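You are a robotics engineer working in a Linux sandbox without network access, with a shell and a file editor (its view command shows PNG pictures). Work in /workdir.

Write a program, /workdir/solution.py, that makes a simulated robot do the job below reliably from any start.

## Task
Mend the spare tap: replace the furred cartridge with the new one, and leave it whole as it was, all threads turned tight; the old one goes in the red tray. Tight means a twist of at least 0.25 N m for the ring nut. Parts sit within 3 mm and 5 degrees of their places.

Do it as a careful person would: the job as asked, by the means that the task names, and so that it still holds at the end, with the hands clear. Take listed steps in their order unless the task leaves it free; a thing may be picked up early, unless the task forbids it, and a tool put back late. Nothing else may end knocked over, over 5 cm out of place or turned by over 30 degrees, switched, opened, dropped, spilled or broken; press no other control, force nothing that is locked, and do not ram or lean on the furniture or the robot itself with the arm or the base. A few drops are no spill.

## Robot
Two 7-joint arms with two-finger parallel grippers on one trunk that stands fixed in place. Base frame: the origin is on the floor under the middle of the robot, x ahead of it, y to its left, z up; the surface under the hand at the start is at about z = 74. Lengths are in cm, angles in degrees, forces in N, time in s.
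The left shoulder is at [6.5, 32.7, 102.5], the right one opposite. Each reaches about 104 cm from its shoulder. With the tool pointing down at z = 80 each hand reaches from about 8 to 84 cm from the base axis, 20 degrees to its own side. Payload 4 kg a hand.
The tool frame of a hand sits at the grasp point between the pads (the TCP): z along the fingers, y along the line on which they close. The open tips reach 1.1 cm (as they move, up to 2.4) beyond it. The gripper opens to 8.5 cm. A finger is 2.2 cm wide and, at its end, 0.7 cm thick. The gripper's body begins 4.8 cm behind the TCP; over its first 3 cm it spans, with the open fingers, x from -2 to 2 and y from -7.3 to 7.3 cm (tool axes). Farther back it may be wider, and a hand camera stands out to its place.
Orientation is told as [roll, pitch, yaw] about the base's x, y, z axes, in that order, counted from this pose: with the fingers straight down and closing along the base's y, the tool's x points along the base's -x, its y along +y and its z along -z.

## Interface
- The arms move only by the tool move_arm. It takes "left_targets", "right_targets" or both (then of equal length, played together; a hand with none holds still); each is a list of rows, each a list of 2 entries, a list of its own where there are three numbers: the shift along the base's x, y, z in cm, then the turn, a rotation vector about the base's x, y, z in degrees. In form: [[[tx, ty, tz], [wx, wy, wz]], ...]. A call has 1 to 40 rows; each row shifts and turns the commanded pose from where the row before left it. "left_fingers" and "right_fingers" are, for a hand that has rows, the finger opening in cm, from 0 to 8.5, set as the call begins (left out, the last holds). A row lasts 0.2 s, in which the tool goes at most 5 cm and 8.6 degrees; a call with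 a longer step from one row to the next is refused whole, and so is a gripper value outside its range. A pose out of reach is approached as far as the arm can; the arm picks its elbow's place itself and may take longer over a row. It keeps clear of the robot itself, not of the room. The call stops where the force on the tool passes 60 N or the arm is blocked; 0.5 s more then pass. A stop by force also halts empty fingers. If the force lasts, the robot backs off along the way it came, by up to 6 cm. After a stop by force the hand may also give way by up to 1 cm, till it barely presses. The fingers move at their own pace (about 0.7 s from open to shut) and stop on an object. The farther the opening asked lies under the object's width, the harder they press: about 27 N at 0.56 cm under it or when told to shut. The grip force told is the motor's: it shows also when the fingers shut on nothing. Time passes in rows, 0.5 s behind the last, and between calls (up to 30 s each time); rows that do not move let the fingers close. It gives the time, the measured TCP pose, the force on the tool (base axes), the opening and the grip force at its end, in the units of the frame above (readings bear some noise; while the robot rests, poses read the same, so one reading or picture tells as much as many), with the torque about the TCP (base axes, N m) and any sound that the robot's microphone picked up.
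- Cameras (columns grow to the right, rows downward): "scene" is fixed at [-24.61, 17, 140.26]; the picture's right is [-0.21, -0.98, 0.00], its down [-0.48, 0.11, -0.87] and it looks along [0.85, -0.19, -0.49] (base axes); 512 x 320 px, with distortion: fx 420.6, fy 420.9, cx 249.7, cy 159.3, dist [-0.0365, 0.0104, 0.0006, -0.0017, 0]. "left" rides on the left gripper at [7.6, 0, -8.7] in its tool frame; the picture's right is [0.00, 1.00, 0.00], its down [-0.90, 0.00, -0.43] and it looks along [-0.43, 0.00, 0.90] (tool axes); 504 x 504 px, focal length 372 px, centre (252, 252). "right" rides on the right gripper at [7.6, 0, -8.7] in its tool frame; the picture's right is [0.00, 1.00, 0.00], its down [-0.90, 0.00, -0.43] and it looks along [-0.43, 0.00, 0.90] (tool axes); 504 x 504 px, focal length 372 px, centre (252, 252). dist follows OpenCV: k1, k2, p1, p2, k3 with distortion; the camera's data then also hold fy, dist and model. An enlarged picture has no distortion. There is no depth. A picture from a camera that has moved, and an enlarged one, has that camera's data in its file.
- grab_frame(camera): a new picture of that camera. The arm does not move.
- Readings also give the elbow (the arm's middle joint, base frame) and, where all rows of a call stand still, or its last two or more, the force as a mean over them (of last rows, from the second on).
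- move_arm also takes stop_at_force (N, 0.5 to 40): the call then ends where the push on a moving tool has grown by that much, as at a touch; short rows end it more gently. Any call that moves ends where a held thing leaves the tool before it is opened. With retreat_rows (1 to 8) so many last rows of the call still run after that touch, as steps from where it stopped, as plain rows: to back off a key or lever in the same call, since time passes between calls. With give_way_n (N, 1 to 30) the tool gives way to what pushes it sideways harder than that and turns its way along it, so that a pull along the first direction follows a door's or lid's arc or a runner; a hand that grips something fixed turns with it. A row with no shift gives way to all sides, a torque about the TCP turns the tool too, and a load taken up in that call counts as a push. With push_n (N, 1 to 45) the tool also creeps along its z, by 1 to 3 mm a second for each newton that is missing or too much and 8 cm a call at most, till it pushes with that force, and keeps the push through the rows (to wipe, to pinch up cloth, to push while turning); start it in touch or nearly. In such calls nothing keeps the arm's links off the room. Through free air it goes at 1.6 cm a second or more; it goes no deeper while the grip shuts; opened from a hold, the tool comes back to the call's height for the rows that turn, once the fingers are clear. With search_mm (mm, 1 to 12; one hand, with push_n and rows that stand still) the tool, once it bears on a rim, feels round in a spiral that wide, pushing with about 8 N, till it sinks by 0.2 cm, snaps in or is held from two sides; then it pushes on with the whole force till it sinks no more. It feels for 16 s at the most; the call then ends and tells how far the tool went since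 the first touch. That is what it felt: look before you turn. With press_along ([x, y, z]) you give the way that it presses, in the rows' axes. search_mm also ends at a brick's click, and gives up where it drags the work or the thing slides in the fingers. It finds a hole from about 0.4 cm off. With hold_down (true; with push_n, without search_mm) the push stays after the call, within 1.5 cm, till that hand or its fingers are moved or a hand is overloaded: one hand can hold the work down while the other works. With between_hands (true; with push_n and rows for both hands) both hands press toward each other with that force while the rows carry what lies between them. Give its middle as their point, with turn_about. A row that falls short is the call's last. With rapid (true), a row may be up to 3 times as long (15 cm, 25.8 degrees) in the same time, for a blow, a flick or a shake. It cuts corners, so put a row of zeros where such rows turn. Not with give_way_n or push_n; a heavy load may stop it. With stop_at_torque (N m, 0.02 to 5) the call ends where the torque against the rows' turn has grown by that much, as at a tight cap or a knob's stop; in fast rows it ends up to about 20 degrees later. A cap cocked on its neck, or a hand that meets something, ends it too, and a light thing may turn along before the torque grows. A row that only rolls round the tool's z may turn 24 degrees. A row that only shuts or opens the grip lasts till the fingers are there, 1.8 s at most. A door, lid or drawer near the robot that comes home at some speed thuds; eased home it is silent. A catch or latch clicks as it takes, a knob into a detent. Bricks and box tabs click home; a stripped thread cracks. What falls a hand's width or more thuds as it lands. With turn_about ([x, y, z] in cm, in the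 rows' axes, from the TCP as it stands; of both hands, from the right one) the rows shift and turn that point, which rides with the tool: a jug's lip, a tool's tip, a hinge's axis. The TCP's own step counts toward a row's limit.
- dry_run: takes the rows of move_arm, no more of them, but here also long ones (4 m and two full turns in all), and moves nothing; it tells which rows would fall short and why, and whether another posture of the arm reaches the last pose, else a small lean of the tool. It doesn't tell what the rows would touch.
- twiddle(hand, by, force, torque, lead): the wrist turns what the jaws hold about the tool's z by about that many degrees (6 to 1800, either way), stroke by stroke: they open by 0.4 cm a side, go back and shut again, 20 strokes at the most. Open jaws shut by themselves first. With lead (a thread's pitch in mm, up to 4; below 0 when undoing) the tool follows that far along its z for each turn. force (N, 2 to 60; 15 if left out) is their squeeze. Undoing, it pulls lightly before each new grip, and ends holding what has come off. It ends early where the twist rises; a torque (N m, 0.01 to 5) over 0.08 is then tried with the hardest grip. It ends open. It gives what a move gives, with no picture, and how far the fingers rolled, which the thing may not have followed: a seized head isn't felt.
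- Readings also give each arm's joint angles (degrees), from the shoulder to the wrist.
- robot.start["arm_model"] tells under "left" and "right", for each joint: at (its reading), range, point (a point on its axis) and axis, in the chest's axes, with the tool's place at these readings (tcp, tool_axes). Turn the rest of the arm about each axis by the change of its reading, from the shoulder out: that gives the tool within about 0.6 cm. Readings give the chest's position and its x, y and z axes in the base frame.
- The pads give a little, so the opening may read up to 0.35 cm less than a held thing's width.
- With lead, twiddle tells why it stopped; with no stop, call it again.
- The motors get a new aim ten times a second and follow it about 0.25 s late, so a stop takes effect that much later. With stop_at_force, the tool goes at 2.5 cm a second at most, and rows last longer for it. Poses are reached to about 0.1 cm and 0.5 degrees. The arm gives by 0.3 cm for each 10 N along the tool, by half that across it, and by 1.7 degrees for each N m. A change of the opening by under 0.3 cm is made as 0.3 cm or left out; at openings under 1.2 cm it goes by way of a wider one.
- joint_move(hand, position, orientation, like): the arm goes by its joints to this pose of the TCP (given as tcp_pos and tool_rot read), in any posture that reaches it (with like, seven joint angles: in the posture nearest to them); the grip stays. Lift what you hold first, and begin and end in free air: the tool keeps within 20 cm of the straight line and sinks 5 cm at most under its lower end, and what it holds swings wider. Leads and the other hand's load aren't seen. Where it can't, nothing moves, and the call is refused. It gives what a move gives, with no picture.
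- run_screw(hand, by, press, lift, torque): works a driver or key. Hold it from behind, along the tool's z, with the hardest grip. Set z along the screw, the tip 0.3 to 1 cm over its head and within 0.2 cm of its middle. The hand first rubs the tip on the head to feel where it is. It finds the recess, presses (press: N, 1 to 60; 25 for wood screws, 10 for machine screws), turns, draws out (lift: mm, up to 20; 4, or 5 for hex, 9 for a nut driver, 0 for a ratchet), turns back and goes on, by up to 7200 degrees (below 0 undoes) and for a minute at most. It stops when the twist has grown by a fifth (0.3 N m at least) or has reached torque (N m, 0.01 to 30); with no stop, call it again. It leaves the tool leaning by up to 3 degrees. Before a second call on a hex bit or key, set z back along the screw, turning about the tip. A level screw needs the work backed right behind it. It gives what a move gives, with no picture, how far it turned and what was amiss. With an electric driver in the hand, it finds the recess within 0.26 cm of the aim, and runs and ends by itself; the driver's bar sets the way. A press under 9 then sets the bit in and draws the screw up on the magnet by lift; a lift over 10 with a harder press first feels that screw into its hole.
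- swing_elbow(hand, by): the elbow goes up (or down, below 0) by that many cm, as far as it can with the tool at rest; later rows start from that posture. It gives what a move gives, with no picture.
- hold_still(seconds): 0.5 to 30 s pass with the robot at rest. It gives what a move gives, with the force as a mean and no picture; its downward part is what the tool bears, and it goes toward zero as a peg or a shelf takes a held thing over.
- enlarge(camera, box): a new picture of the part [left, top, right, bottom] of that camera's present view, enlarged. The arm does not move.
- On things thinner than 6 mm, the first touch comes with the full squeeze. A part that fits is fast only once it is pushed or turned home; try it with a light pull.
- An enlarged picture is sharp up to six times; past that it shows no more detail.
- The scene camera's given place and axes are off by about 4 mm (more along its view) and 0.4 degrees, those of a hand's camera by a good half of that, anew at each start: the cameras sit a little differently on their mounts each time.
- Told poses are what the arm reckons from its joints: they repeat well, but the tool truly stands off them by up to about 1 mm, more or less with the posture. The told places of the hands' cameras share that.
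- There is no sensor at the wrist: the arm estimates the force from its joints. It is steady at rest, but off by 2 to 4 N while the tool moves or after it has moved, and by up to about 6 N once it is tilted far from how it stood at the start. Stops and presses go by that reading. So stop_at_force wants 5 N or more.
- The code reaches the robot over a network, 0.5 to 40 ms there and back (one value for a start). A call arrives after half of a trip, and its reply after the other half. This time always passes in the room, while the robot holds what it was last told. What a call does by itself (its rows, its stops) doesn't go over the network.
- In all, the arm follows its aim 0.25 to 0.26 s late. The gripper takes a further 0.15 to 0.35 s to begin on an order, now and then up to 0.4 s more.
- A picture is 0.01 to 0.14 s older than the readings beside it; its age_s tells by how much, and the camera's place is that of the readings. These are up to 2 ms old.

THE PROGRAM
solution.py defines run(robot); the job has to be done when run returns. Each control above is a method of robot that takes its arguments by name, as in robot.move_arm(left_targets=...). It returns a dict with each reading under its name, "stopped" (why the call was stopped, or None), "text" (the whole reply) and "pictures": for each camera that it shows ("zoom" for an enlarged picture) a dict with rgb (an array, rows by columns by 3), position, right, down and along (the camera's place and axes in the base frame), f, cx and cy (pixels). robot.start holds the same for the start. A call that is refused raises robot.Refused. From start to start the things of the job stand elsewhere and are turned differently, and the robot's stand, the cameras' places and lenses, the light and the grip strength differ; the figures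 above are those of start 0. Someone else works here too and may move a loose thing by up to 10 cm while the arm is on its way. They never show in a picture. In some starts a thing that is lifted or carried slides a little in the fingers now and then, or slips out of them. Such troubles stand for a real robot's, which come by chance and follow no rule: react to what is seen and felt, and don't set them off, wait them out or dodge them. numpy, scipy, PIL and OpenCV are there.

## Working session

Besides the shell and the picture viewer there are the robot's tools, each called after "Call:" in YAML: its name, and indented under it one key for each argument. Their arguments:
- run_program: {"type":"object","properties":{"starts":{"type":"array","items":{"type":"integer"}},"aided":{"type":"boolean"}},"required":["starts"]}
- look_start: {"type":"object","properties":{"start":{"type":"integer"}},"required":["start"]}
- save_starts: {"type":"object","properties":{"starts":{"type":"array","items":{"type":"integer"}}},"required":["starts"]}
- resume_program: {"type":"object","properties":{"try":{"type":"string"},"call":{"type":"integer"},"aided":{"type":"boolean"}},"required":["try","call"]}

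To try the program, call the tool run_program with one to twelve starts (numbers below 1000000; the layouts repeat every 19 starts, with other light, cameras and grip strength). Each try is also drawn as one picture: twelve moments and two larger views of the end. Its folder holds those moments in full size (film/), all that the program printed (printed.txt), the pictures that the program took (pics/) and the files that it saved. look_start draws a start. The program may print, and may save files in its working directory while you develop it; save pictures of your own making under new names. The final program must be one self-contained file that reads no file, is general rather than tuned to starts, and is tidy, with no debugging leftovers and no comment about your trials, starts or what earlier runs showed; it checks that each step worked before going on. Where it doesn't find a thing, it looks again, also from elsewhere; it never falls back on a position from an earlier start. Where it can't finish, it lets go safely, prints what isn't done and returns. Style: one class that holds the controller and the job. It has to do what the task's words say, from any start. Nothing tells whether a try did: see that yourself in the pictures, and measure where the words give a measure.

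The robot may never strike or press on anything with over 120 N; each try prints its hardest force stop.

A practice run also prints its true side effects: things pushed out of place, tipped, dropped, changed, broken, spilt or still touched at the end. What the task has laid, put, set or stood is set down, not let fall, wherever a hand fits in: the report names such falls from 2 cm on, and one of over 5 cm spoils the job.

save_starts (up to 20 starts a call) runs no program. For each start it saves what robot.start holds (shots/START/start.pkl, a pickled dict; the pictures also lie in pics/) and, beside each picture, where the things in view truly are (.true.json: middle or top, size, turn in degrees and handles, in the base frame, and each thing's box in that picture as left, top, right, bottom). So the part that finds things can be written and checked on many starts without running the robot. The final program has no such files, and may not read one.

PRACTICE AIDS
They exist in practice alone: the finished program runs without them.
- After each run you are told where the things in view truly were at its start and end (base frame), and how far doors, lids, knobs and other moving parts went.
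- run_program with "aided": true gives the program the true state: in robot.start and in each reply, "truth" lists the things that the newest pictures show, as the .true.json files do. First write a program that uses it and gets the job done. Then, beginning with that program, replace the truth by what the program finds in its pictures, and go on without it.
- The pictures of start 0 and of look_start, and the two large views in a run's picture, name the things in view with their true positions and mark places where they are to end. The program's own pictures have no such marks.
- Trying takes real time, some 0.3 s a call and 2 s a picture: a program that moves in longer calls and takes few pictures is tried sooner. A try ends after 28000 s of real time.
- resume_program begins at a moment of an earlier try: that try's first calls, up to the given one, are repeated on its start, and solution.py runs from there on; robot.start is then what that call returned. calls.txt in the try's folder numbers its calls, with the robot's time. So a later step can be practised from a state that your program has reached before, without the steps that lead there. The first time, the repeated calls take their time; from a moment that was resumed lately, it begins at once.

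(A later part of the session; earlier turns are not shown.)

```bash
cd /workdir && ls runs && cat runs/020_start5/log.txt | cut -c1-220 | head -330
```

```text
002_start2
003_start2
004_start2
005_start2
006_start2
007_start2
008_start2
009_start2
010_start2
011_start2
012_start2
013_start2
014_start2
015_start14
015_start2
015_start3
015_start4
015_start5
015_start6
015_start7
015_start9
016_start10
017_start3
018_start2
019_start5
020_start5
021_start1
021_start11
021_start3
021_start9
    v01 survey
    v02 survey
  1    3.9 clear_arm/rise           r [40.54, -21.68, 110.4] [0.0, -0.1, 0.1] F [0.0, -0.1, 0.1] Mz 0.0 g 8.51 J7 154.7 
  2    4.8 survey/clear_arm         r [37.41, -21.71, 111.56] [0.0, -0.3, 0.1] F [-2.5, -1.4, 1.1] Mz -0.12 g 8.51 J7 156.9 
  3    7.8 survey/clear_arm         r [30.03, -38.04, 112.0] [0.0, 0.3, -90.1] F [-0.5, -2.5, -1.8] Mz 0.1 g 8.51 J7 109.2 
  4    9.8 measure_tap/travel       l [43.83, 0.13, 103.98] [0.1, -0.3, 28.8] F [-0.9, 0.4, 0.0] Mz 0.0 g 8.51 J7 99.2 
  5   11.4 measure_tap/travel       l [43.78, 0.13, 95.01] [0.1, -0.3, 28.8] F [1.3, -0.3, -1.7] Mz 0.0 g 8.51 J7 96.8 
    v03 sight_tap
  # tap [43.9   0.08] yaws [-135.1] mount [ 0.    0.06 -0.12] [-0.02 -0.   -0.  ] res [[0.0, 0.0, -0.01]] true [43.9, 0.1, 83.3]
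  7   15.7 measure_tap/travel       l [43.96, 0.12, 95.02] [0.1, 0.0, 139.1] F [1.0, 1.2, -0.9] Mz -0.03 g 8.51 J7 -0.5 
    v04 sight_tap
  # tap [4.386e+01 2.000e-02] yaws [-135.1, -133.9] mount [-0.02  0.01 -0.21] [ 0.   -0.01  0.  ] res [[-0.01, -0.01, 0.04], [-0.02, 0.02, -0.07]] true [43.9, 0.1, 83.3]
  9   19.8 measure_tap/travel       l [43.98, 0.14, 95.03] [0.0, -0.2, -111.0] F [-0.1, 1.4, -1.1] Mz 0.03 g 8.51 J7 -97.4 
    v05 sight_tap
  # tap [4.386e+01 3.000e-02] yaws [-135.1, -133.9, -135.5] mount [-0.03  0.02 -0.26] [-0.   -0.01 -0.  ] res [[-0.03, -0.02, 0.09], [-0.01, 0.01, -0.02], [-0.01, -0.03, -0.1]] true [43.9, 0.1, 83.3]
 11   21.9 locate/travel            l [43.96, 0.16, 94.57] [0.0, -0.2, -141.2] F [-0.1, 0.9, -0.1] Mz -0.04 g 8.51 J7 -70.8 
    v06 locate
  # ontap lever at [ 4.369e+01 -8.000e-02  8.493e+01] yaw -134.9 tilt 0 err [-0.17 -0.16 -0.42] eyaw 0.1 [0.69 0.84] 
 13   23.8 pick/travel              l [43.85, 0.03, 91.24] [-0.1, -0.2, -134.9] F [0.6, 0.4, -0.1] Mz 0.0 g 6.44 J7 -75.8 
 14   25.9 _run_code/pick           l [43.83, 0.07, 87.54] [-0.2, -0.2, -134.9] F [0.6, 1.7, 0.4] Mz 0.11 g 6.44 J7 -74.9 
 15   26.7 pick/settle_on           l [43.63, -0.11, 87.45] [0.1, 0.3, -134.4] F [1.1, 2.0, -0.3] Mz 0.27 g 6.44 J7 -75.9 
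 16   27.4 pick/settle_on           l [43.74, -0.07, 87.46] [-0.1, -0.2, -135.0] F [1.2, 1.1, -0.5] Mz 0.1 g 6.44 J7 -75.0 
 17   29.1 close_on/set_fingers     l [43.77, -0.09, 87.48] [-0.1, -0.2, -135.0] F [1.3, 1.1, -0.4] Mz 0.11 g 4.19 J7 -75.0 
 18   32.3 _run_code/rise           l [43.75, -0.12, 88.63] [0.0, -0.1, -135.0] F [0.4, 2.1, -2.5] Mz -0.01 g 4.19 J7 -75.4 >> heard: pop
 19   33.5 travel/rise              l [43.74, -0.11, 92.04] [0.0, -0.1, -135.0] F [-0.5, 1.6, -1.3] Mz 0.0 g 4.19 J7 -76.3 
 20   35.2 hold_over/travel         l [49.98, 10.45, 92.01] [0.0, -0.1, -179.9] F [0.6, 1.4, -2.0] Mz 0.13 g 4.19 J7 -22.9 
 21   37.1 hold_over/travel         l [50.08, 10.51, 79.53] [-0.1, 0.0, -179.7] F [-1.1, 0.5, -0.5] Mz 0.08 g 4.19 J7 -20.7 
    v07 measure_grip
  # grip lever at [50.18 10.5  77.47] yaw 179.4 tilt 0 err [-0.13  0.03  0.01] eyaw -0.6 [0.69] in tool [0.1  0.01 2.06]
 23   38.3 set_down/hold_over       l [49.84, 10.54, 79.04] [-0.1, 0.0, -178.9] F [0.1, -0.3, -1.4] Mz 0.04 g 4.19 J7 -21.3 
 24   39.0 hold_over/settle_on      l [49.83, 10.44, 79.11] [0.0, -0.5, -179.4] F [-0.5, 1.2, -2.5] Mz 0.03 g 4.19 J7 -20.8 
 25   39.7 hold_over/settle_on      l [49.71, 10.45, 78.98] [-0.1, 0.0, -178.9] F [-0.4, 1.3, -3.2] Mz 0.07 g 4.19 J7 -21.5 
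 26   41.4 lower/rise               l [49.75, 10.47, 76.52] [-0.1, 0.0, -178.9] F [-0.7, 0.5, -1.0] Mz -0.05 g 4.19 J7 -21.1 
 27   43.6 lower/rise               l [49.75, 10.46, 76.24] [-0.1, 0.0, -178.9] F [-0.2, 1.3, 0.5] Mz 0.15 g 4.19 J7 -21.0 >> stopped in row 8 (left hand): the force on the tool changed by as much as was asked; the comma
  # setdown 0.18
 28   45.1 let_go/set_fingers       l [49.75, 10.46, 76.24] [-0.1, 0.0, -178.9] F [-0.1, 1.2, 0.5] Mz 0.14 g 6.4 J7 -21.0 
 29   46.9 travel/rise              l [49.74, 10.42, 92.0] [0.0, 0.1, -178.9] F [1.0, 0.9, -1.1] Mz 0.04 g 6.4 J7 -23.6 
 30   48.1 locate/travel            l [49.85, 10.46, 91.99] [0.0, 0.1, -178.9] F [0.8, 0.6, -0.4] Mz 0.05 g 8.51 J7 -23.5 
    v08 locate
  # find lever at [49.99 10.42 74.18] yaw -178.6 tilt 0 err [-0.01 -0.07  0.22] eyaw 0.4 c 0.74 s 0.60 v 1.00
 32   49.8 locate/travel            l [43.82, 0.02, 91.94] [-0.2, 0.1, -178.8] F [0.8, 1.1, -0.8] Mz 0.13 g 8.51 J7 -38.1 
    v09 locate
  # ontap ring nut at [ 4.383e+01 -4.000e-02  8.167e+01] yaw -134.9 tilt 0 err [-0.07 -0.14  0.02] [0.73 0.65] 
 34   51.8 pick/travel              l [43.81, -0.04, 87.18] [0.0, 0.0, -179.8] F [1.2, 1.1, -1.1] Mz -0.02 g 7.0 J7 -36.8 
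 35   53.5 _run_code/pick           l [43.83, -0.07, 84.33] [0.0, 0.0, -179.8] F [-0.4, 0.9, 0.3] Mz 0.1 g 7.0 J7 -36.5 
 36   54.3 pick/settle_on           l [43.83, -0.07, 84.37] [0.0, 0.0, -179.8] F [-0.4, 1.0, 0.3] Mz 0.11 g 7.0 J7 -36.5 
 37   55.0 pick/settle_on           l [43.82, 0.05, 84.37] [0.0, 0.1, -179.8] F [-0.2, 0.6, 0.2] Mz 0.16 g 7.0 J7 -36.4 
 38   56.7 close_on/set_fingers     l [43.81, 0.06, 84.39] [0.0, 0.1, -179.7] F [0.0, 1.5, 0.3] Mz 0.08 g 5.08 J7 -36.5 
 39   58.3 comes_off/rise           l [43.82, 0.06, 84.4] [0.0, 0.0, -179.8] F [1.4, -0.8, -8.0] Mz 0.3 g 5.08 J7 -36.4 
  # pull 0.01 [1.4, -0.8, -8.0]
 40   59.0 comes_off/rise           l [43.81, 0.06, 84.4] [0.0, 0.1, -179.7] F [-0.4, 0.4, 0.2] Mz 0.01 g 5.08 J7 -36.4 
 41   60.7 let_go/set_fingers       l [43.81, 0.06, 84.39] [0.0, 0.1, 179.8] F [0.1, 1.1, -0.3] Mz 0.09 g 7.03 J7 -36.1 
 42   64.0 regrip_nut/stroke        l [43.93, 0.05, 84.34] [-0.3, -0.1, -6.6] F [-0.6, 0.5, -0.4] Mz 0.09 g 7.03 J7 102.9 
  # stroke -186.4 True -139.0 nut 83.3 -45.0
 43   64.8 unscrew/regrip_nut       l [43.89, 0.03, 84.34] [-0.2, -0.1, -6.4] F [-0.8, 0.4, -0.3] Mz 0.07 g 7.03 J7 102.8 
 44   65.5 regrip_nut/settle_on     l [43.89, 0.04, 84.34] [-0.2, -0.1, -6.4] F [-1.1, 0.5, -0.3] Mz 0.07 g 7.03 J7 102.8 
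 45   66.2 regrip_nut/settle_on     l [43.76, -0.01, 84.45] [0.2, 0.1, -6.4] F [-0.8, 0.5, 0.2] Mz 0.2 g 7.03 J7 102.7 
 46   67.9 close_on/set_fingers     l [43.81, 0.05, 84.48] [0.2, 0.1, -6.5] F [-1.9, 2.6, 2.8] Mz 0.07 g 5.08 J7 103.0 
 47   72.1 unscrew/stroke           l [43.94, 0.08, 84.58] [0.2, 0.0, -112.8] F [1.9, 4.6, 0.5] Mz 0.0 g 5.05 J7 -82.6 
  # stroke 253.0 True 185.6 nut 83.4 -151.0
 48   73.6 comes_off/rise           l [43.94, 0.07, 84.6] [0.1, 0.2, -112.9] F [3.3, 1.7, -6.2] Mz -0.04 g 5.05 J7 -82.8 
  # pull 0.02 [3.3, 1.7, -6.2]
 49   74.3 comes_off/rise           l [43.94, 0.07, 84.6] [0.2, 0.2, -112.9] F [2.7, 3.2, -0.3] Mz -0.04 g 5.05 J7 -82.8 
 50   76.1 let_go/set_fingers       l [43.79, 0.01, 84.63] [0.2, 0.2, -113.4] F [0.0, 2.0, -1.2] Mz -0.03 g 7.0 J7 -82.6 
 51   79.8 regrip_nut/stroke        l [43.85, -0.1, 84.59] [0.1, 0.1, 13.8] F [-1.2, 0.6, -1.1] Mz 0.01 g 7.0 J7 84.3 
  # stroke -232.8 True -166.9 nut 83.4 -150.0
 52   80.5 unscrew/regrip_nut       l [43.85, -0.1, 84.58] [0.2, 0.1, 13.8] F [-1.0, 0.5, -0.7] Mz -0.04 g 7.0 J7 84.4 
 53   81.2 regrip_nut/settle_on     l [43.89, 0.04, 84.5] [-0.3, 0.1, 13.9] F [-1.6, 0.2, -0.7] Mz 0.03 g 7.0 J7 84.3 
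 54   82.0 regrip_nut/settle_on     l [43.84, 0.07, 84.49] [0.0, -0.3, 13.9] F [-1.3, 0.3, -0.7] Mz -0.05 g 7.0 J7 84.0 
 55   84.2 close_on/set_fingers     l [43.83, 0.04, 84.48] [0.0, -0.3, 13.9] F [-1.5, 0.6, -0.2] Mz -0.02 g 5.05 J7 84.0 
 56   88.1 unscrew/stroke           l [43.95, 0.12, 84.58] [-0.1, -0.1, -111.8] F [-1.1, 6.5, -0.2] Mz 0.08 g 5.05 J7 -90.2 
  # stroke 234.0 True 174.2 nut 83.5 82.0
 57   89.6 comes_off/rise           l [43.95, 0.1, 84.6] [-0.1, 0.0, -111.8] F [0.7, 4.3, -9.2] Mz 0.1 g 5.05 J7 -90.3 
  # pull 0.02 [0.7, 4.3, -9.2]
 58   90.3 comes_off/rise           l [43.95, 0.1, 84.6] [-0.1, -0.1, -111.8] F [0.3, 5.4, -2.5] Mz 0.02 g 5.05 J7 -90.2 
 59   92.7 let_go/set_fingers       l [43.94, 0.09, 84.6] [0.0, -0.1, -111.5] F [-0.1, 1.1, -1.0] Mz 0.04 g 7.1 J7 -90.5 
 60   96.6 regrip_nut/stroke        l [43.96, 0.03, 84.63] [0.0, -0.4, 7.6] F [0.3, 0.7, -0.2] Mz 0.24 g 7.1 J7 91.2 
  # stroke -240.2 True -181.7 nut 83.5 82.0
 61   98.1 unscrew/regrip_nut       l [43.92, -0.11, 84.69] [-0.1, 0.1, 7.6] F [0.6, 0.9, 0.0] Mz 0.08 g 7.1 J7 91.7 
 62   99.5 regrip_nut/settle_on     l [43.79, 0.01, 84.63] [0.0, -0.2, 8.0] F [0.2, 0.8, -1.0] Mz -0.02 g 7.1 J7 90.9 
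 63  100.3 regrip_nut/settle_on     l [43.8, 0.02, 84.65] [0.0, -0.3, 8.0] F [0.2, 0.9, -0.8] Mz -0.01 g 7.1 J7 90.9 
 64  102.5 close_on/set_fingers     l [43.86, 0.04, 84.68] [-0.1, 0.2, 8.0] F [0.0, -0.5, -0.7] Mz 0.01 g 5.08 J7 91.4 
 65  106.6 unscrew/stroke           l [43.92, 0.11, 84.77] [0.1, -0.1, -110.3] F [-1.6, 5.2, -0.4] Mz 0.08 g 5.05 J7 -94.2 
  # stroke 241.4 True 185.6 nut 83.6 -36.0
 66  108.1 comes_off/rise           l [43.92, 0.11, 84.77] [0.0, 0.0, -110.3] F [0.2, 3.6, -7.5] Mz 0.1 g 5.05 J7 -94.3 
  # pull 0.0 [0.2, 3.6, -7.5]
 67  108.8 comes_off/rise           l [43.92, 0.11, 84.77] [0.0, 0.0, -110.3] F [-1.2, 4.8, -1.7] Mz 0.09 g 5.05 J7 -94.3 
 68  110.8 let_go/set_fingers       l [43.92, 0.11, 84.77] [0.1, 0.0, -110.1] F [0.1, 0.3, -1.0] Mz 0.07 g 7.0 J7 -94.5 
 69  114.9 regrip_nut/stroke        l [43.92, 0.15, 84.82] [0.0, -0.1, 4.7] F [0.2, -0.1, 0.5] Mz 0.01 g 7.0 J7 89.2 
  # stroke -244.3 True -183.7 nut 83.6 -36.0
 70  115.6 unscrew/regrip_nut       l [43.82, -0.02, 84.91] [0.1, 0.0, 4.9] F [-0.1, -0.5, -0.2] Mz -0.04 g 7.0 J7 89.0 
 71  116.3 regrip_nut/settle_on     l [43.96, 0.03, 84.73] [-0.4, -0.1, 5.5] F [0.3, -0.6, 0.5] Mz -0.06 g 7.0 J7 88.5 
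 72  117.1 regrip_nut/settle_on     l [43.85, -0.02, 84.72] [0.1, 0.0, 5.4] F [1.0, -1.1, -0.2] Mz -0.07 g 7.0 J7 88.5 
 73  118.8 close_on/set_fingers     l [43.84, 0.05, 84.69] [0.0, -0.1, 5.4] F [0.5, -2.2, -0.6] Mz -0.06 g 5.08 J7 88.4 
 74  122.7 unscrew/stroke           l [43.95, 0.12, 84.82] [0.1, -0.2, -115.9] F [0.1, 3.6, -1.3] Mz 0.0 g 5.08 J7 -80.9 
  # stroke 238.4 True 169.3 nut 83.7 -157.0
 75  124.3 comes_off/rise           l [43.95, 0.12, 84.82] [0.1, -0.2, -116.1] F [1.2, 3.1, -12.5] Mz 0.08 g 5.08 J7 -80.9 
  # pull 0.0 [1.2, 3.1, -12.5]
 76  125.0 comes_off/rise           l [43.95, 0.12, 84.82] [0.1, -0.2, -116.1] F [-0.8, 4.6, -4.8] Mz 0.07 g 5.08 J7 -80.9 
 77  127.1 let_go/set_fingers       l [43.95, 0.12, 84.82] [0.1, -0.2, -116.2] F [1.0, 0.4, -1.0] Mz 0.11 g 7.0 J7 -80.8 
 78  130.8 regrip_nut/stroke        l [43.94, 0.09, 84.89] [0.1, 0.0, 12.7] F [0.2, 1.0, -0.8] Mz 0.01 g 7.0 J7 83.2 
  # stroke -230.9 True -164.0 nut 83.7 -157.0
 79  131.5 unscrew/regrip_nut       l [43.93, -0.02, 85.12] [0.2, 0.1, 12.7] F [0.0, 1.2, -1.6] Mz 0.11 g 7.0 J7 83.3 
 80  132.3 regrip_nut/settle_on     l [43.84, 0.05, 84.81] [-0.3, 0.0, 12.8] F [0.2, 0.7, -0.2] Mz -0.07 g 7.0 J7 82.9 
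 81  133.0 regrip_nut/settle_on     l [43.84, 0.05, 84.82] [-0.3, 0.1, 13.3] F [0.3, 1.1, -0.5] Mz 0.05 g 7.0 J7 82.5 
 82  134.7 close_on/set_fingers     l [43.88, 0.04, 84.86] [0.1, 0.0, 13.3] F [0.2, 1.1, -1.0] Mz 0.0 g 5.05 J7 82.6 
 83  138.6 unscrew/stroke           l [44.0, 0.05, 84.96] [-0.3, -0.1, -113.9] F [-2.2, 3.5, -3.2] Mz -0.08 g 5.05 J7 -92.5 
  # stroke 232.6 True 175.1 nut 83.8 76.0
 84  140.1 comes_off/rise           l [43.99, 0.05, 85.22] [-0.3, -0.1, -114.1] F [-2.4, 3.2, -4.7] Mz -0.12 g 5.05 J7 -92.5 
  # pull 0.26 [-2.4, 3.2, -4.7]
 85  140.8 comes_off/rise           l [43.96, 0.05, 84.97] [-0.3, -0.1, -114.1] F [-2.1, 3.5, -2.7] Mz 0.0 g 5.05 J7 -92.5 
 86  142.6 let_go/set_fingers       l [44.05, -0.0, 85.03] [0.0, -0.5, -114.1] F [-0.3, 0.4, -1.0] Mz 0.07 g 7.1 J7 -92.1 
 87  146.5 regrip_nut/stroke        l [43.9, -0.02, 85.05] [-0.3, -0.1, 3.2] F [-0.7, 1.2, -1.4] Mz -0.07 g 7.03 J7 94.9 
  # stroke -242.5 True -187.0 nut 83.8 76.0
 88  147.2 unscrew/regrip_nut       l [44.0, -0.02, 85.31] [-0.2, -0.1, 3.5] F [-0.6, 1.0, -1.6] Mz -0.05 g 7.1 J7 94.9 
 89  147.9 regrip_nut/settle_on     l [43.77, 0.04, 84.91] [-0.2, -0.1, 3.5] F [0.0, 1.3, -1.1] Mz -0.09 g 7.03 J7 94.5 
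 90  148.7 regrip_nut/settle_on     l [43.89, 0.01, 84.96] [0.3, 0.0, 3.0] F [0.1, 1.2, 0.0] Mz 0.07 g 7.1 J7 95.2 
 91  150.9 close_on/set_fingers     l [43.88, 0.01, 84.94] [0.3, 0.0, 3.0] F [0.1, 1.1, 0.0] Mz 0.07 g 5.08 J7 95.2 
 92  155.1 unscrew/stroke           l [43.98, 0.07, 85.04] [0.1, 0.0, -111.2] F [-2.4, 2.4, -0.7] Mz 0.03 g 5.08 J7 -92.5 
  # stroke 245.2 True 187.7 nut 83.9 -38.0
 93  156.6 comes_off/rise           l [44.01, 0.06, 85.36] [0.1, 0.0, -111.3] F [-3.2, 1.5, -3.8] Mz 0.0 g 5.08 J7 -92.6 
  # pull 0.32 [-3.2, 1.5, -3.8]
 94  159.7 _run_code/rise           l [44.06, 0.04, 86.71] [0.3, -0.1, -111.6] F [-0.5, 0.7, -2.7] Mz 0.06 g 5.08 J7 -92.8 
 95  160.8 travel/rise              l [44.08, 0.02, 92.31] [0.2, 0.0, -111.7] F [-0.3, -0.1, -3.5] Mz 0.0 g 5.08 J7 -94.9 
 96  164.8 hold_over/travel         l [32.09, 0.04, 92.39] [0.4, -0.2, 123.1] F [1.8, 0.9, -2.5] Mz 0.19 g 5.08 J7 4.4 
 97  166.7 hold_over/travel         l [32.09, -0.02, 80.06] [0.2, -0.2, 123.0] F [-0.5, 0.3, -1.9] Mz -0.02 g 5.08 J7 3.0 
    v10 measure_grip
  # grip ring nut at [ 3.197e+01 -2.000e-02  7.739e+01] yaw 120.0 tilt 0 err [-0.03 -0.02  0.14] [0.71] in tool [-0.06  0.09  2.67]
 99  167.6 set_down/hold_over       l [32.18, 0.04, 79.99] [0.3, -0.2, 123.1] F [-0.5, 0.0, -2.1] Mz 0.07 g 5.08 J7 3.2 
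100  168.3 hold_over/settle_on      l [31.99, -0.02, 79.7] [0.2, -0.2, 123.0] F [0.0, 0.5, -1.9] Mz 0.12 g 5.08 J7 2.9 
101  169.1 hold_over/settle_on      l [31.94, 0.08, 79.65] [0.4, 0.2, 123.1] F [0.2, 0.9, -2.0] Mz 0.28 g 5.08 J7 3.2 
102  170.8 lower/rise               l [31.95, 0.06, 77.08] [0.4, 0.2, 123.0] F [0.4, 0.2, -3.2] Mz 0.02 g 5.08 J7 2.9 
103  172.9 lower/rise               l [31.97, 0.05, 76.79] [0.4, 0.2, 123.0] F [0.6, -0.8, -0.7] Mz 0.01 g 5.08 J7 2.9 >> stopped in row 8 (left hand): the force on the tool changed by as much as was asked; the commanded
  # setdown 0.12
104  174.4 let_go/set_fingers       l [31.97, 0.05, 76.79] [0.4, 0.2, 123.0] F [0.6, -0.6, -0.8] Mz 0.01 g 7.0 J7 2.9 
105  176.1 travel/rise              l [31.99, 0.06, 91.99] [0.4, 0.3, 123.0] F [-0.2, -0.2, -1.3] Mz 0.1 g 7.0 J7 3.7 
106  177.4 locate/travel            l [31.9, 0.02, 92.0] [-0.1, 0.4, 123.0] F [0.0, 0.2, -0.5] Mz -0.01 g 8.51 J7 3.0 
    v11 locate
  # find ring nut at [3.187e+01 1.000e-02 7.412e+01] yaw 120.0 tilt 0 err [-0.03 -0.09  0.17] c 0.60 s 0.76 v 1.00
108  179.3 locate/travel            l [43.88, 0.08, 91.96] [0.0, 0.4, 123.1] F [0.3, 1.9, -0.8] Mz 0.12 g 8.51 J7 14.3 
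    v12 locate
  # ontap old cartridge at [ 4.388e+01 -4.000e-02  8.053e+01] yaw -134.9 tilt 0 err [-0.02 -0.14  0.13] [0.57 0.73] 
    v13 in_tray
  # find tray at [62.58  5.44 74.  ] yaw 44.8 tilt 0 err [0.28 1.14 0.  ] c 0.86 s 0.65 v 0.38
< truncated lines 175-219 >
..., 0.1, 119.8] F [0.8, 0.3, -1.0] Mz 0.01 g 3.46 J7 17.1 
147  222.6 lower/rise               l [44.0, 0.07, 87.89] [-0.2, 0.1, 119.8] F [0.6, -0.6, -1.2] Mz 0.24 g 3.46 J7 17.0 
148  230.5 lower/rise               l [43.95, 0.04, 85.39] [-0.1, 0.1, 119.8] F [-0.3, 1.0, -0.1] Mz 0.07 g 3.46 J7 16.8 >> stopped in row 35 (left hand): the force on the tool changed by as much as was asked; the comman
  # insert new cartridge -0.04
149  232.2 let_go/set_fingers       l [43.95, 0.05, 85.39] [-0.1, 0.1, 119.8] F [-0.5, 1.0, -0.7] Mz 0.08 g 5.84 J7 16.8 
150  233.3 travel/rise              l [43.94, 0.08, 91.99] [-0.1, 0.1, 119.9] F [-0.1, 1.1, -1.3] Mz 0.09 g 5.84 J7 17.0 
151  234.6 locate/travel            l [43.81, 0.1, 91.99] [0.1, -0.3, 120.2] F [-0.1, 0.9, -1.9] Mz 0.06 g 8.51 J7 16.8 
    v22 locate
  # ontap new cartridge at [ 4.395e+01 -5.000e-02  8.063e+01] yaw -134.9 tilt 0 err [ 0.05 -0.15  0.23] [0.7 0.7] 
153  235.9 pick/travel              l [43.93, -0.01, 89.61] [0.1, -0.3, 120.2] F [-0.1, 0.9, 0.1] Mz 0.1 g 5.84 J7 16.6 
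154  238.1 _run_code/pick           l [43.96, -0.05, 85.57] [0.1, -0.3, 120.2] F [0.5, 1.2, -0.7] Mz -0.01 g 5.84 J7 16.3 
155  238.8 pick/settle_on           l [43.96, -0.05, 85.62] [0.1, -0.3, 120.2] F [0.5, 1.1, -0.7] Mz -0.03 g 5.84 J7 16.3 
156  241.0 close_on/set_fingers     l [43.98, -0.03, 85.75] [0.0, 0.2, 120.4] F [-0.2, 0.9, 2.0] Mz -0.14 g 3.46 J7 16.2 
157  244.2 _run_code/rise           l [43.97, -0.01, 86.8] [0.1, 0.2, 120.4] F [0.2, 0.7, -1.5] Mz 0.1 g 3.46 J7 16.3 
158  244.9 travel/rise              l [43.96, 0.02, 88.56] [0.1, 0.2, 120.4] F [0.0, 0.8, -2.3] Mz 0.1 g 3.46 J7 16.3 
159  245.6 hold_over/travel         l [43.9, 0.03, 88.6] [0.1, 0.2, 120.9] F [0.3, 0.1, -0.8] Mz 0.21 g 3.46 J7 15.9 
    v23 measure_grip
  # grip new cartridge at [43.71  0.14 83.26] yaw -134.4 tilt 0 err [-0.08  0.05 -0.04] [0.63] in tool [-0.21  0.09  5.34]
161  246.5 insert/hold_over         l [44.03, -0.05, 88.8] [0.1, 0.1, 120.9] F [0.1, -0.2, -2.2] Mz -0.02 g 3.46 J7 15.9 
162  247.2 hold_over/settle_on      l [44.04, -0.16, 88.88] [0.1, 0.1, 120.4] F [0.6, 0.1, -2.2] Mz 0.06 g 3.46 J7 16.3 
163  248.0 hold_over/settle_on      l [44.11, -0.01, 88.81] [0.1, 0.1, 120.4] F [0.5, 0.4, -1.4] Mz 0.04 g 3.46 J7 16.5 
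164  248.9 lower/rise               l [44.01, -0.06, 88.23] [0.1, 0.1, 120.4] F [0.8, 1.2, -0.6] Mz 0.12 g 3.46 J7 16.3 
165  256.8 lower/rise               l [44.04, -0.07, 85.74] [0.1, 0.1, 120.4] F [0.3, 0.5, 0.7] Mz 0.05 g 3.46 J7 16.0 >> stopped in row 35 (left hand): the force on the tool changed by as much as was asked; the commande
  # insert new cartridge -0.0
166  258.3 let_go/set_fingers       l [44.05, -0.07, 85.75] [0.1, 0.1, 120.4] F [0.5, 0.2, 0.0] Mz 0.05 g 5.84 J7 16.0 
167  259.4 travel/rise              l [44.05, 0.01, 92.0] [0.1, 0.2, 120.4] F [0.1, 0.1, -3.0] Mz -0.06 g 5.84 J7 16.4 
168  260.7 locate/travel            l [43.96, 0.05, 92.0] [0.1, 0.2, 120.4] F [0.6, -0.1, -2.6] Mz 0.06 g 8.51 J7 16.3 
    v24 locate
  # ontap new cartridge at [ 4.393e+01 -8.000e-02  8.057e+01] yaw -134.9 tilt 0 err [-0.07 -0.08  0.17] [0.69 0.69] 
170  262.3 locate/travel            l [31.88, 0.06, 92.01] [0.0, 0.3, 120.4] F [-0.2, 1.3, 0.2] Mz 0.1 g 8.51 J7 4.7 
    v25 locate
  # find ring nut at [3.193e+01 3.000e-02 7.412e+01] yaw 120.0 tilt 0 err [ 0.03 -0.07  0.17] c 0.60 s 0.76 v 1.00
172  264.2 pick/travel              l [31.92, 0.12, 79.67] [-0.2, 0.2, 119.9] F [0.1, -0.5, -1.0] Mz 0.18 g 7.03 J7 2.5 
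    v26 pick
  # track ring nut at [3.187e+01 3.000e-02 7.412e+01] yaw 120.0 tilt 0 err [-0.03 -0.07  0.17] c 0.74 s 0.70 v 1.00
174  266.1 _run_code/pick           l [31.9, 0.07, 76.86] [-0.2, 0.2, 119.9] F [0.2, 1.2, -1.0] Mz -0.01 g 7.03 J7 1.9 
    v27 pick
  # track ring nut at [3.184e+01 7.000e-02 7.412e+01] yaw 120.0 tilt 0 err [-0.06 -0.03  0.17] c 0.73 s 0.73 v 1.00
176  267.0 _run_code/pick           l [31.91, 0.18, 76.9] [-0.2, 0.3, 119.9] F [-0.4, 0.8, -1.3] Mz 0.09 g 7.03 J7 2.0 
177  268.8 close_on/set_fingers     l [31.91, 0.12, 76.79] [-0.2, 0.3, 120.0] F [-0.7, 0.8, -0.8] Mz -0.01 g 5.05 J7 2.0 
178  270.3 _run_code/rise           l [31.92, 0.13, 78.08] [-0.2, 0.3, 120.0] F [-0.2, 0.1, -3.5] Mz -0.15 g 5.05 J7 2.1 
179  271.8 travel/rise              l [31.83, 0.1, 92.16] [-0.2, 0.3, 120.0] F [0.0, 1.2, -2.9] Mz -0.04 g 5.05 J7 4.3 
180  273.5 hold_over/travel         l [43.88, 0.13, 92.03] [-0.6, 0.3, 120.0] F [0.5, 1.3, -2.7] Mz -0.01 g 5.05 J7 16.1 
181  274.2 hold_over/travel         l [43.86, 0.12, 90.35] [-0.6, 0.2, 120.0] F [-0.2, 1.2, -1.6] Mz 0.15 g 5.05 J7 15.9 
    v28 measure_grip
  # grip ring nut at [4.385e+01 4.000e-02 8.767e+01] yaw 120.0 tilt 0 err [-0.06 -0.06  0.12] [0.7] in tool [0.06 0.07 2.68]
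183  275.1 insert/hold_over         l [43.87, 0.11, 90.38] [-0.6, 0.3, 120.0] F [-0.2, 1.4, -1.6] Mz 0.14 g 5.05 J7 15.9 
184  276.8 lower/rise               l [43.91, 0.14, 87.48] [-0.6, 0.3, 120.0] F [-0.4, 1.4, -1.5] Mz 0.17 g 5.05 J7 15.7 
185  285.0 lower/rise               l [43.88, 0.1, 84.94] [-0.4, 0.3, 119.9] F [1.5, 0.2, -0.4] Mz 0.13 g 5.05 J7 15.5 >> stopped in row 37 (left hand): the force on the tool changed by as much as was asked; the commande
  # insert ring nut 0.11
186  290.5 screw_tight/stroke       l [43.97, 0.02, 84.9] [-0.3, 0.1, -14.7] F [1.2, 4.6, -3.3] Mz 0.13 g 5.02 J7 126.7 
  # stroke -134.5 True -111.2 nut 83.7 63.0
187  292.2 let_go/set_fingers       l [43.91, -0.08, 84.97] [-0.3, 0.1, -14.7] F [0.0, 0.9, -0.4] Mz -0.06 g 7.1 J7 126.7 
188  296.6 regrip_nut/stroke        l [43.73, -0.1, 84.94] [-0.2, 0.2, -97.9] F [-2.1, 0.8, -2.2] Mz 0.04 g 7.03 J7 -78.1 
  # stroke 276.7 True 204.8 nut 83.7 63.0
189  297.3 screw_tight/regrip_nut   l [43.81, -0.03, 85.0] [-0.2, -0.3, -98.0] F [-1.1, 0.1, -1.5] Mz 0.1 g 7.1 J7 -77.5 
190  298.0 regrip_nut/settle_on     l [43.85, 0.05, 84.88] [0.0, 0.3, -98.0] F [-0.9, 0.1, -1.0] Mz 0.22 g 7.1 J7 -77.8 
191  298.8 regrip_nut/settle_on     l [43.84, 0.05, 84.99] [0.2, -0.3, -97.9] F [-0.5, 0.6, -0.5] Mz 0.13 g 7.1 J7 -77.4 
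192  300.5 close_on/set_fingers     l [43.92, 0.04, 85.0] [0.3, -0.3, -97.9] F [-0.5, 1.5, 2.4] Mz 0.06 g 5.08 J7 -77.4 
193  309.8 screw_tight/stroke       l [43.95, 0.08, 84.87] [0.1, -0.3, 35.2] F [3.3, 1.7, -0.2] Mz 0.07 g 5.08 J7 117.1 
  # stroke -227.4 True -194.5 nut 83.6 -164.0
194  311.4 let_go/set_fingers       l [43.89, 0.04, 84.95] [0.1, -0.2, 35.1] F [0.2, 0.7, 0.0] Mz 0.15 g 7.03 J7 117.2 
195  316.1 regrip_nut/stroke        l [44.01, 0.03, 84.98] [0.0, -0.2, -57.7] F [0.6, 0.6, -1.9] Mz 0.11 g 7.03 J7 -112.2 
  # stroke 267.1 True 229.4 nut 83.6 -164.0
196  316.8 screw_tight/regrip_nut   l [44.04, -0.06, 84.93] [-0.2, -0.2, -58.0] F [0.3, 0.2, -1.1] Mz 0.13 g 7.03 J7 -112.0 
197  317.5 regrip_nut/settle_on     l [43.82, 0.0, 84.82] [-0.2, -0.2, -58.0] F [-0.2, 0.5, -1.6] Mz 0.03 g 7.03 J7 -111.8 
198  318.3 regrip_nut/settle_on     l [43.85, 0.02, 84.82] [0.0, 0.3, -58.0] F [0.5, 0.1, -1.3] Mz 0.07 g 7.03 J7 -112.3 
199  321.2 close_on/set_fingers     l [43.9, 0.09, 84.72] [0.4, 0.2, -57.9] F [0.4, -0.1, -3.2] Mz 0.13 g 5.08 J7 -112.2 
200  330.6 screw_tight/stroke       l [43.9, -0.02, 84.63] [0.2, -0.6, 63.9] F [-1.8, 6.0, -1.4] Mz -0.03 g 5.05 J7 100.3 
201  332.7 screw_tight/stroke       l [43.87, 0.0, 84.63] [0.2, 0.1, 39.5] F [-0.6, 2.9, -0.3] Mz 0.18 g 5.05 J7 121.3 >> stopped in row 4 (left hand): the torque grew by the amount asked; the commanded pose is now the m
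  # stroke -262.2 False -233.5 nut 83.5 -65.0
202  334.9 let_go/set_fingers       l [43.85, 0.0, 84.52] [0.2, 0.1, 39.5] F [0.6, 1.2, -0.5] Mz 0.28 g 7.0 J7 121.3 
203  336.6 regrip_nut/stroke        l [43.87, -0.01, 84.52] [0.2, 0.1, 109.8] F [-0.5, -0.3, 0.2] Mz 0.14 g 7.0 J7 72.9 
  # stroke 70 True 48.4 nut 83.5 -65.0
204  337.3 screw_tight/regrip_nut   l [43.86, -0.02, 84.63] [0.2, 0.2, 109.8] F [-0.8, -0.4, -0.1] Mz 0.07 g 7.0 J7 72.9 
205  338.1 regrip_nut/settle_on     l [43.85, 0.05, 84.66] [-0.3, -0.3, 109.3] F [-1.0, 0.6, 0.3] Mz 0.15 g 7.0 J7 72.9 
206  338.8 regrip_nut/settle_on     l [43.85, 0.07, 84.77] [0.2, 0.2, 109.7] F [0.0, 0.9, 0.6] Mz -0.03 g 7.0 J7 72.9 
207  340.5 close_on/set_fingers     l [43.93, 0.08, 84.78] [0.0, 0.2, 109.8] F [0.7, 0.9, 1.6] Mz 0.03 g 5.08 J7 72.9 
208  347.3 screw_tight/stroke       l [43.95, 0.08, 84.73] [-0.1, -0.1, 64.6] F [3.3, 0.8, -0.1] Mz 0.28 g 5.05 J7 112.5 
  # stroke -45 True -39.6 nut 83.5 -108.0
209  349.2 let_go/set_fingers       l [43.95, 0.07, 84.73] [-0.1, -0.1, 64.6] F [-0.8, 0.6, -0.2] Mz 0.25 g 7.0 J7 112.5 
210  354.2 regrip_nut/stroke        l [43.89, 0.02, 84.74] [0.3, 0.0, -32.7] F [-0.6, 1.3, -2.3] Mz -0.04 g 7.0 J7 -133.8 
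  # stroke 262.5 True 246.3 nut 83.5 -108.0
211  354.9 screw_tight/regrip_nut   l [43.86, 0.14, 84.64] [0.1, -0.2, -32.8] F [0.0, 1.1, -1.8] Mz 0.01 g 7.0 J7 -133.3 
212  355.6 regrip_nut/settle_on     l [43.85, -0.01, 84.61] [-0.2, 0.1, -33.2] F [-1.1, -0.3, -1.0] Mz 0.16 g 7.0 J7 -133.2 
213  356.4 regrip_nut/settle_on     l [43.85, 0.0, 84.6] [-0.1, 0.1, -33.2] F [-0.4, -0.2, -0.9] Mz 0.2 g 7.0 J7 -133.3 
214  358.1 close_on/set_fingers     l [43.9, 0.07, 84.67] [0.0, 0.1, -33.0] F [-0.4, 3.1, -0.4] Mz 0.18 g 5.05 J7 -133.5 
215  367.6 screw_tight/stroke       l [43.94, 0.05, 84.61] [0.0, -0.1, 90.7] F [-1.1, 0.7, -1.4] Mz 0.08 g 5.05 J7 90.7 
216  370.5 screw_tight/stroke       l [43.93, 0.06, 84.62] [0.1, -0.1, 43.6] F [-0.2, -0.3, -1.0] Mz 0.0 g 5.05 J7 132.2 
  # stroke -283.5 True -265.7 nut 83.4 -34.0
217  373.0 let_go/set_fingers       l [43.84, 0.01, 84.61] [0.2, -0.1, 43.3] F [-0.7, 1.0, -0.3] Mz 0.03 g 7.1 J7 132.3 
218  378.3 regrip_nut/stroke        l [43.91, -0.03, 84.68] [0.3, -0.1, -34.3] F [0.0, -0.3, -0.2] Mz 0.07 g 7.1 J7 -132.1 
  # stroke 282.2 True 264.4 nut 83.4 -34.0
219  379.0 screw_tight/regrip_nut   l [43.86, 0.13, 84.72] [0.3, 0.0, -34.5] F [0.0, -0.5, 0.0] Mz 0.17 g 7.1 J7 -131.7 
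220  379.7 regrip_nut/settle_on     l [43.86, -0.0, 84.57] [-0.5, -0.1, -34.5] F [-0.1, -0.2, 0.1] Mz 0.16 g 7.1 J7 -131.4 
221  380.4 regrip_nut/settle_on     l [43.84, -0.02, 84.56] [0.3, 0.0, -34.5] F [-0.6, 0.9, 0.6] Mz 0.0 g 7.1 J7 -131.8 
222  382.2 close_on/set_fingers     l [43.9, 0.08, 84.62] [0.4, 0.0, -34.7] F [-1.2, 2.5, 0.8] Mz 0.15 g 5.08 J7 -131.6 
223  387.8 screw_tight/stroke       l [43.81, 0.07, 84.56] [0.1, 0.0, -179.3] F [-1.4, 3.3, -1.5] Mz -0.22 g 5.08 J7 8.2 >> stopped in row 26 (left hand): the torque grew by the amount asked; the commanded pose is now th
  # stroke -281.6 False -139.8 nut 83.3 -175.0
224  389.4 let_go/set_fingers       l [43.98, 0.06, 84.54] [0.1, 0.0, -179.3] F [-0.2, 1.3, -1.7] Mz -0.03 g 7.0 J7 8.2 
225  391.1 regrip_nut/stroke        l [43.99, -0.07, 84.54] [-0.1, 0.1, -109.1] F [-1.1, 1.1, -1.0] Mz 0.04 g 7.0 J7 -58.8 
  # stroke 70 True 67.0 nut 83.3 -175.0
226  391.8 screw_tight/regrip_nut   l [43.96, 0.04, 84.54] [-0.1, 0.1, -109.0] F [-0.8, 0.5, -0.8] Mz 0.04 g 7.0 J7 -58.7 
227  392.5 regrip_nut/settle_on     l [43.95, 0.04, 84.54] [-0.1, 0.1, -109.5] F [-0.9, 0.5, -1.2] Mz 0.07 g 7.0 J7 -58.3 
228  393.3 regrip_nut/settle_on     l [43.81, -0.0, 84.54] [0.0, 0.1, -109.0] F [-0.8, 0.8, -1.4] Mz -0.01 g 7.0 J7 -58.7 
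229  395.5 close_on/set_fingers     l [43.9, -0.05, 84.57] [0.2, 0.1, -109.0] F [3.2, 0.4, -0.6] Mz -0.09 g 5.08 J7 -58.7 
230  397.0 screw_tight/stroke       l [43.89, -0.04, 84.56] [0.2, 0.0, -113.1] F [1.1, 1.4, -2.1] Mz 0.15 g 5.08 J7 -54.8 >> stopped in row 4 (left hand): the torque grew by the amount asked; the commanded pose is now th
  # stroke -45 False -3.9 nut 83.3 -178.0
231  398.5 let_go/set_fingers       l [43.86, -0.04, 84.56] [0.2, 0.0, -112.8] F [-0.1, 0.8, -1.9] Mz 0.18 g 7.03 J7 -55.1 
232  399.7 travel/rise              l [43.85, -0.03, 92.07] [0.3, 0.0, -112.8] F [-0.7, -0.3, -2.3] Mz -0.12 g 7.03 J7 -58.0 
233  401.1 locate/travel            l [43.9, 0.04, 92.01] [0.1, 0.0, -127.8] F [-1.7, 0.5, -2.6] Mz 0.21 g 8.51 J7 -43.6 
    v29 locate
  # ontap ring nut at [4.388e+01 1.000e-02 8.176e+01] yaw -134.9 tilt 0 err [-0.02 -0.09  0.11] [0.8  0.59] 
235  402.8 locate/travel            l [49.95, 10.43, 91.95] [0.1, -0.2, -127.8] F [-0.6, 0.7, -2.0] Mz 0.07 g 8.51 J7 -29.7 
    v30 locate
  # find lever at [49.99 10.46 74.18] yaw -179.7 tilt 0 err [-0.01  0.04  0.22] eyaw -0.7 c 0.81 s 0.61 v 1.00
237  405.0 pick/travel              l [49.9, 10.49, 80.45] [0.0, 0.3, -179.6] F [-0.5, 1.3, -1.6] Mz 0.07 g 6.44 J7 24.6 
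    v31 pick
  # track lever at [50.04 10.43 74.18] yaw -179.5 tilt 0 err [0.03 0.   0.22] eyaw -0.5 c 0.69 s 0.68 v 1.00
239  407.4 _run_code/pick           l [50.06, 10.5, 76.69] [0.0, 0.3, -179.4] F [-0.5, 2.1, -0.6] Mz 0.17 g 6.44 J7 25.8 
    v32 pick
  # track lever at [50.04 10.43 74.18] yaw -178.6 tilt 0 err [ 0.03 -0.05  0.22] eyaw 0.4 c 0.53 s 0.66 v 0.93
241  408.4 _run_code/pick           l [50.06, 10.51, 76.71] [0.0, 0.4, -178.3] F [-0.4, 1.5, -0.8] Mz 0.13 g 6.44 J7 24.8 
242  410.6 close_on/set_fingers     l [50.06, 10.51, 76.7] [0.0, 0.4, -178.3] F [-0.5, 1.7, -0.5] Mz 0.16 g 4.19 J7 24.8 
243  412.1 _run_code/rise           l [50.06, 10.44, 77.92] [0.0, 0.4, -178.4] F [-0.2, 1.2, -2.0] Mz -0.01 g 4.19 J7 24.4 
244  413.6 travel/rise              l [50.0, 10.51, 92.02] [0.0, 0.4, -178.3] F [-1.3, 1.3, -2.8] Mz -0.13 g 4.19 J7 17.6 
245  415.4 hold_over/travel         l [43.86, 0.1, 91.97] [-0.1, 0.2, -134.4] F [0.5, 0.5, -1.8] Mz 0.11 g 4.19 J7 -37.2 
246  416.1 hold_over/travel         l [43.95, 0.08, 90.58] [0.0, 0.1, -134.5] F [0.0, 0.9, -1.9] Mz 0.21 g 4.19 J7 -36.6 
    v33 measure_grip
  # grip lever at [4.385e+01 1.000e-02 8.789e+01] yaw -136.2 tilt 0 err [-0.08 -0.01  0.05] eyaw -1.2 [0.74] in tool [-0.13 -0.03  2.69]
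248  417.1 insert/hold_over         l [44.06, 0.13, 90.72] [0.0, 0.2, -133.0] F [0.0, 1.4, -2.6] Mz 0.14 g 4.19 J7 -38.1 
249  417.8 hold_over/settle_on      l [43.9, 0.11, 90.8] [0.0, 0.2, -133.0] F [0.1, 1.3, -2.8] Mz 0.06 g 4.19 J7 -38.1 
250  418.6 hold_over/settle_on      l [43.91, 0.1, 90.8] [0.0, 0.2, -133.0] F [0.0, 1.4, -2.7] Mz 0.06 g 4.19 J7 -38.1 
251  419.5 lower/rise               l [43.99, 0.1, 90.21] [-0.1, 0.1, -133.0] F [0.0, 1.9, -3.0] Mz 0.02 g 4.19 J7 -37.9 
252  425.6 lower/rise               l [44.0, 0.09, 88.23] [0.1, 0.2, -133.3] F [-0.3, 0.3, 2.0] Mz 0.06 g 4.19 J7 -36.6 
  # insert lever -0.06
253  428.1 fit_lever/rise           l [43.97, 0.11, 88.11] [0.2, 0.1, -133.2] F [-3.9, 2.3, 18.9] Mz 0.12 g 4.19 J7 -36.6 >> heard: snap
254  430.1 let_go/set_fingers       l [43.96, 0.11, 88.12] [0.2, 0.1, -133.2] F [0.1, 0.4, -1.9] Mz 0.13 g 6.4 J7 -36.6 
255  431.2 travel/rise              l [43.95, 0.13, 94.48] [0.3, 0.1, -133.2] F [0.5, -0.1, -2.3] Mz -0.15 g 6.4 J7 -39.4 
256  432.5 locate/travel            l [43.84, 0.1, 94.38] [0.3, 0.1, -133.2] F [0.2, 0.0, -1.0] Mz -0.01 g 8.51 J7 -39.4 
    v34 locate
  # ontap lever at [ 4.385e+01 -1.000e-02  8.531e+01] yaw -134.3 tilt 0 err [-0.1  -0.02 -0.04] eyaw -0.3 [0.69 0.83] 
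```

```bash
cd /workdir && cat dev/base2.py dev/mk.sh; nproc; free -g
```

```text
import numpy as np, cv2, time, pickle
from scipy.spatial.transform import Rotation as Rot
R0=np.diag([-1.,1,-1])
def rpy2R(r): return Rot.from_euler('xyz',r,degrees=True).as_matrix()@R0
def yawR(y,tilt=0): return Rot.from_euler('z',y,degrees=True).as_matrix()@Rot.from_euler('y',tilt,degrees=True).as_matrix()@R0
SG={'left':1,'right':-1}
class D:
    def __init__(s,robot):
        s.robot=robot; s.r=robot.start; s.cmd={}; s.tr={}; s.quiet=False; s.note(robot.start)
        for h in SG: s.sync(h)
    def note(s,r):
        for t in r.get('truth',[]):
            if t['name']=='red tray' and 'top' not in t: continue
            s.tr[t['name']]=t
    def az(s,h,p): return np.degrees(np.arctan2(p[1]-33*SG[h],p[0]-6))
    def sync(s,h):
        p=s.pos(h); y=s.r[h+'_tool_rot'][2]
        est=s.az(h,p)+SG[h]*(180-s.r[h+'_joint angles'][6])
        y+=360*round((est-y)/360)
        s.cmd[h]=(p,y,s.R(h))
    def pos(s,h): return np.array(s.r[h+'_tcp_pos'])
    def R(s,h): return rpy2R(s.r[h+'_tool_rot'])
    def show(s,h,tag=''):
        r=s.r
        if s.quiet and not r['stopped']: return
        print(tag[:4],r['t'],r[h+'_tcp_pos'],r[h+'_tool_rot'],'F',r[h+'_wrist_force'],'M',r[h+'_moment'],'g',r[h+'_finger_gap'],r[h+'_gripper_force'],'J7',r[h+'_joint angles'][6])
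        ex=[l[:110] for l in r['text'].split('\n') if not l.startswith(('t:','left_','right_','chest')) and 'joints allow' not in l]
        if ex: print('   >>',' | '.join(ex))
    def call(s,name,h=None,**k):
        r=getattr(s.robot,name)(**k)
        if 'left_tcp_pos' in r: s.r=r
        s.note(r)
        if h: s.show(h,name)
        return r
    def go(s,h,p=None,yaw=None,f=None,step=3.,still=1,turn=None,**k):
        p0,y0,Rc=s.cmd[h]
        p=p0 if p is None else np.array(p,float); yaw=y0 if yaw is None else yaw
        d=p-p0; turn=turn or (20 if np.linalg.norm(d)<1e-6 else 8)
        n=int(max(1,np.ceil(np.linalg.norm(d)/step),np.ceil(abs(yaw-y0)/turn)))
        rows=[];Rp=Rc
        for i in range(1,n+1):
            Rn=yawR(y0+(yaw-y0)*i/n) if np.linalg.norm(d)>1e-6 else Rot.from_euler('z',(yaw-y0)/n,degrees=True).as_matrix()@Rp
            rows.append([(d/n).tolist(),Rot.from_matrix(Rn@Rp.T).as_rotvec(degrees=True).tolist()]); Rp=Rn
        rows+=[[[0,0,0],[0,0,0]]]*still
        for i in range(0,len(rows),40):
            a={h+'_targets':rows[i:i+40]}
            if f is not None: a[h+'_fingers']=f
            r=s.call('move_arm',h,**a,**k)
            if r['stopped'] or 'out of reach' in r['text']: s.sync(h); return r
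        s.cmd[h]=(p,yaw,Rp)
        return r
    def dz(s,h,z,**k): return s.go(h,s.cmd[h][0]+[0,0,z],**k)
    def grip(s,h,f): return s.go(h,f=f,still=2)
    def near(s,h,yaw,p,mod=360):
        mid=s.az(h,p)+180*SG[h]
        return yaw+mod*round((mid-yaw)/mod)
    def save(s,name,p):
        cv2.imwrite(name+'.png',p['rgb'][...,::-1]); pickle.dump((dict(p),{k:v for k,v in s.r.items() if k not in('pictures',)},dict(s.tr)),open(name+'.pkl','wb'))
    def snap(s,cam,name=None):
        r=s.call('grab_frame',camera=cam)
        if name: s.save(name,r['pictures'][cam])
        return r['pictures'][cam]
    def zoom(s,cam,name,P,half,c=None):
        c=c or s.snap(cam)
        d=np.array(P)-c['position']; z=d@c['along']; u=c['cx']+c['f']*d@c['right']/z; v=c['cy']+c['f']*d@c['down']/z
        hh=half*c['f']/z
        H,W=c['rgb'].shape[:2]
        b=[max(0,u-hh*W/H),max(0,v-hh),min(W,u+hh*W/H),min(H,v+hh)]
        r=s.robot.enlarge(camera=cam,box=[int(x) for x in b]); s.save(name,r['pictures']['zoom']); return r['pictures']['zoom']
    def T(s,name,h=None):
        t=s.tr[name]
        print('   T',name,t['centre'],t['yaw'],t['tilt'],*([] if h is None else ['rel',np.round(s.R(h).T@(np.array(t['centre'])-s.pos(h)),2),'ryaw',round((t['yaw']-s.r[h+'_tool_rot'][2])%360),'g',s.r[h+'_finger_gap'],'t',s.r['t']]))
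#!/bin/bash
cat /workdir/dev/base2.py - > /workdir/solution.py
cat >> /workdir/solution.py <<'F'
_run=run
def run(robot):
    import contextlib,traceback
    with open('log.txt','w') as f, contextlib.redirect_stdout(f):
        _run(robot)
F
2
               total        used        free      shared  buff/cache   available
Mem:               3           0           3           0           0           3
Swap:              0           0           0
```

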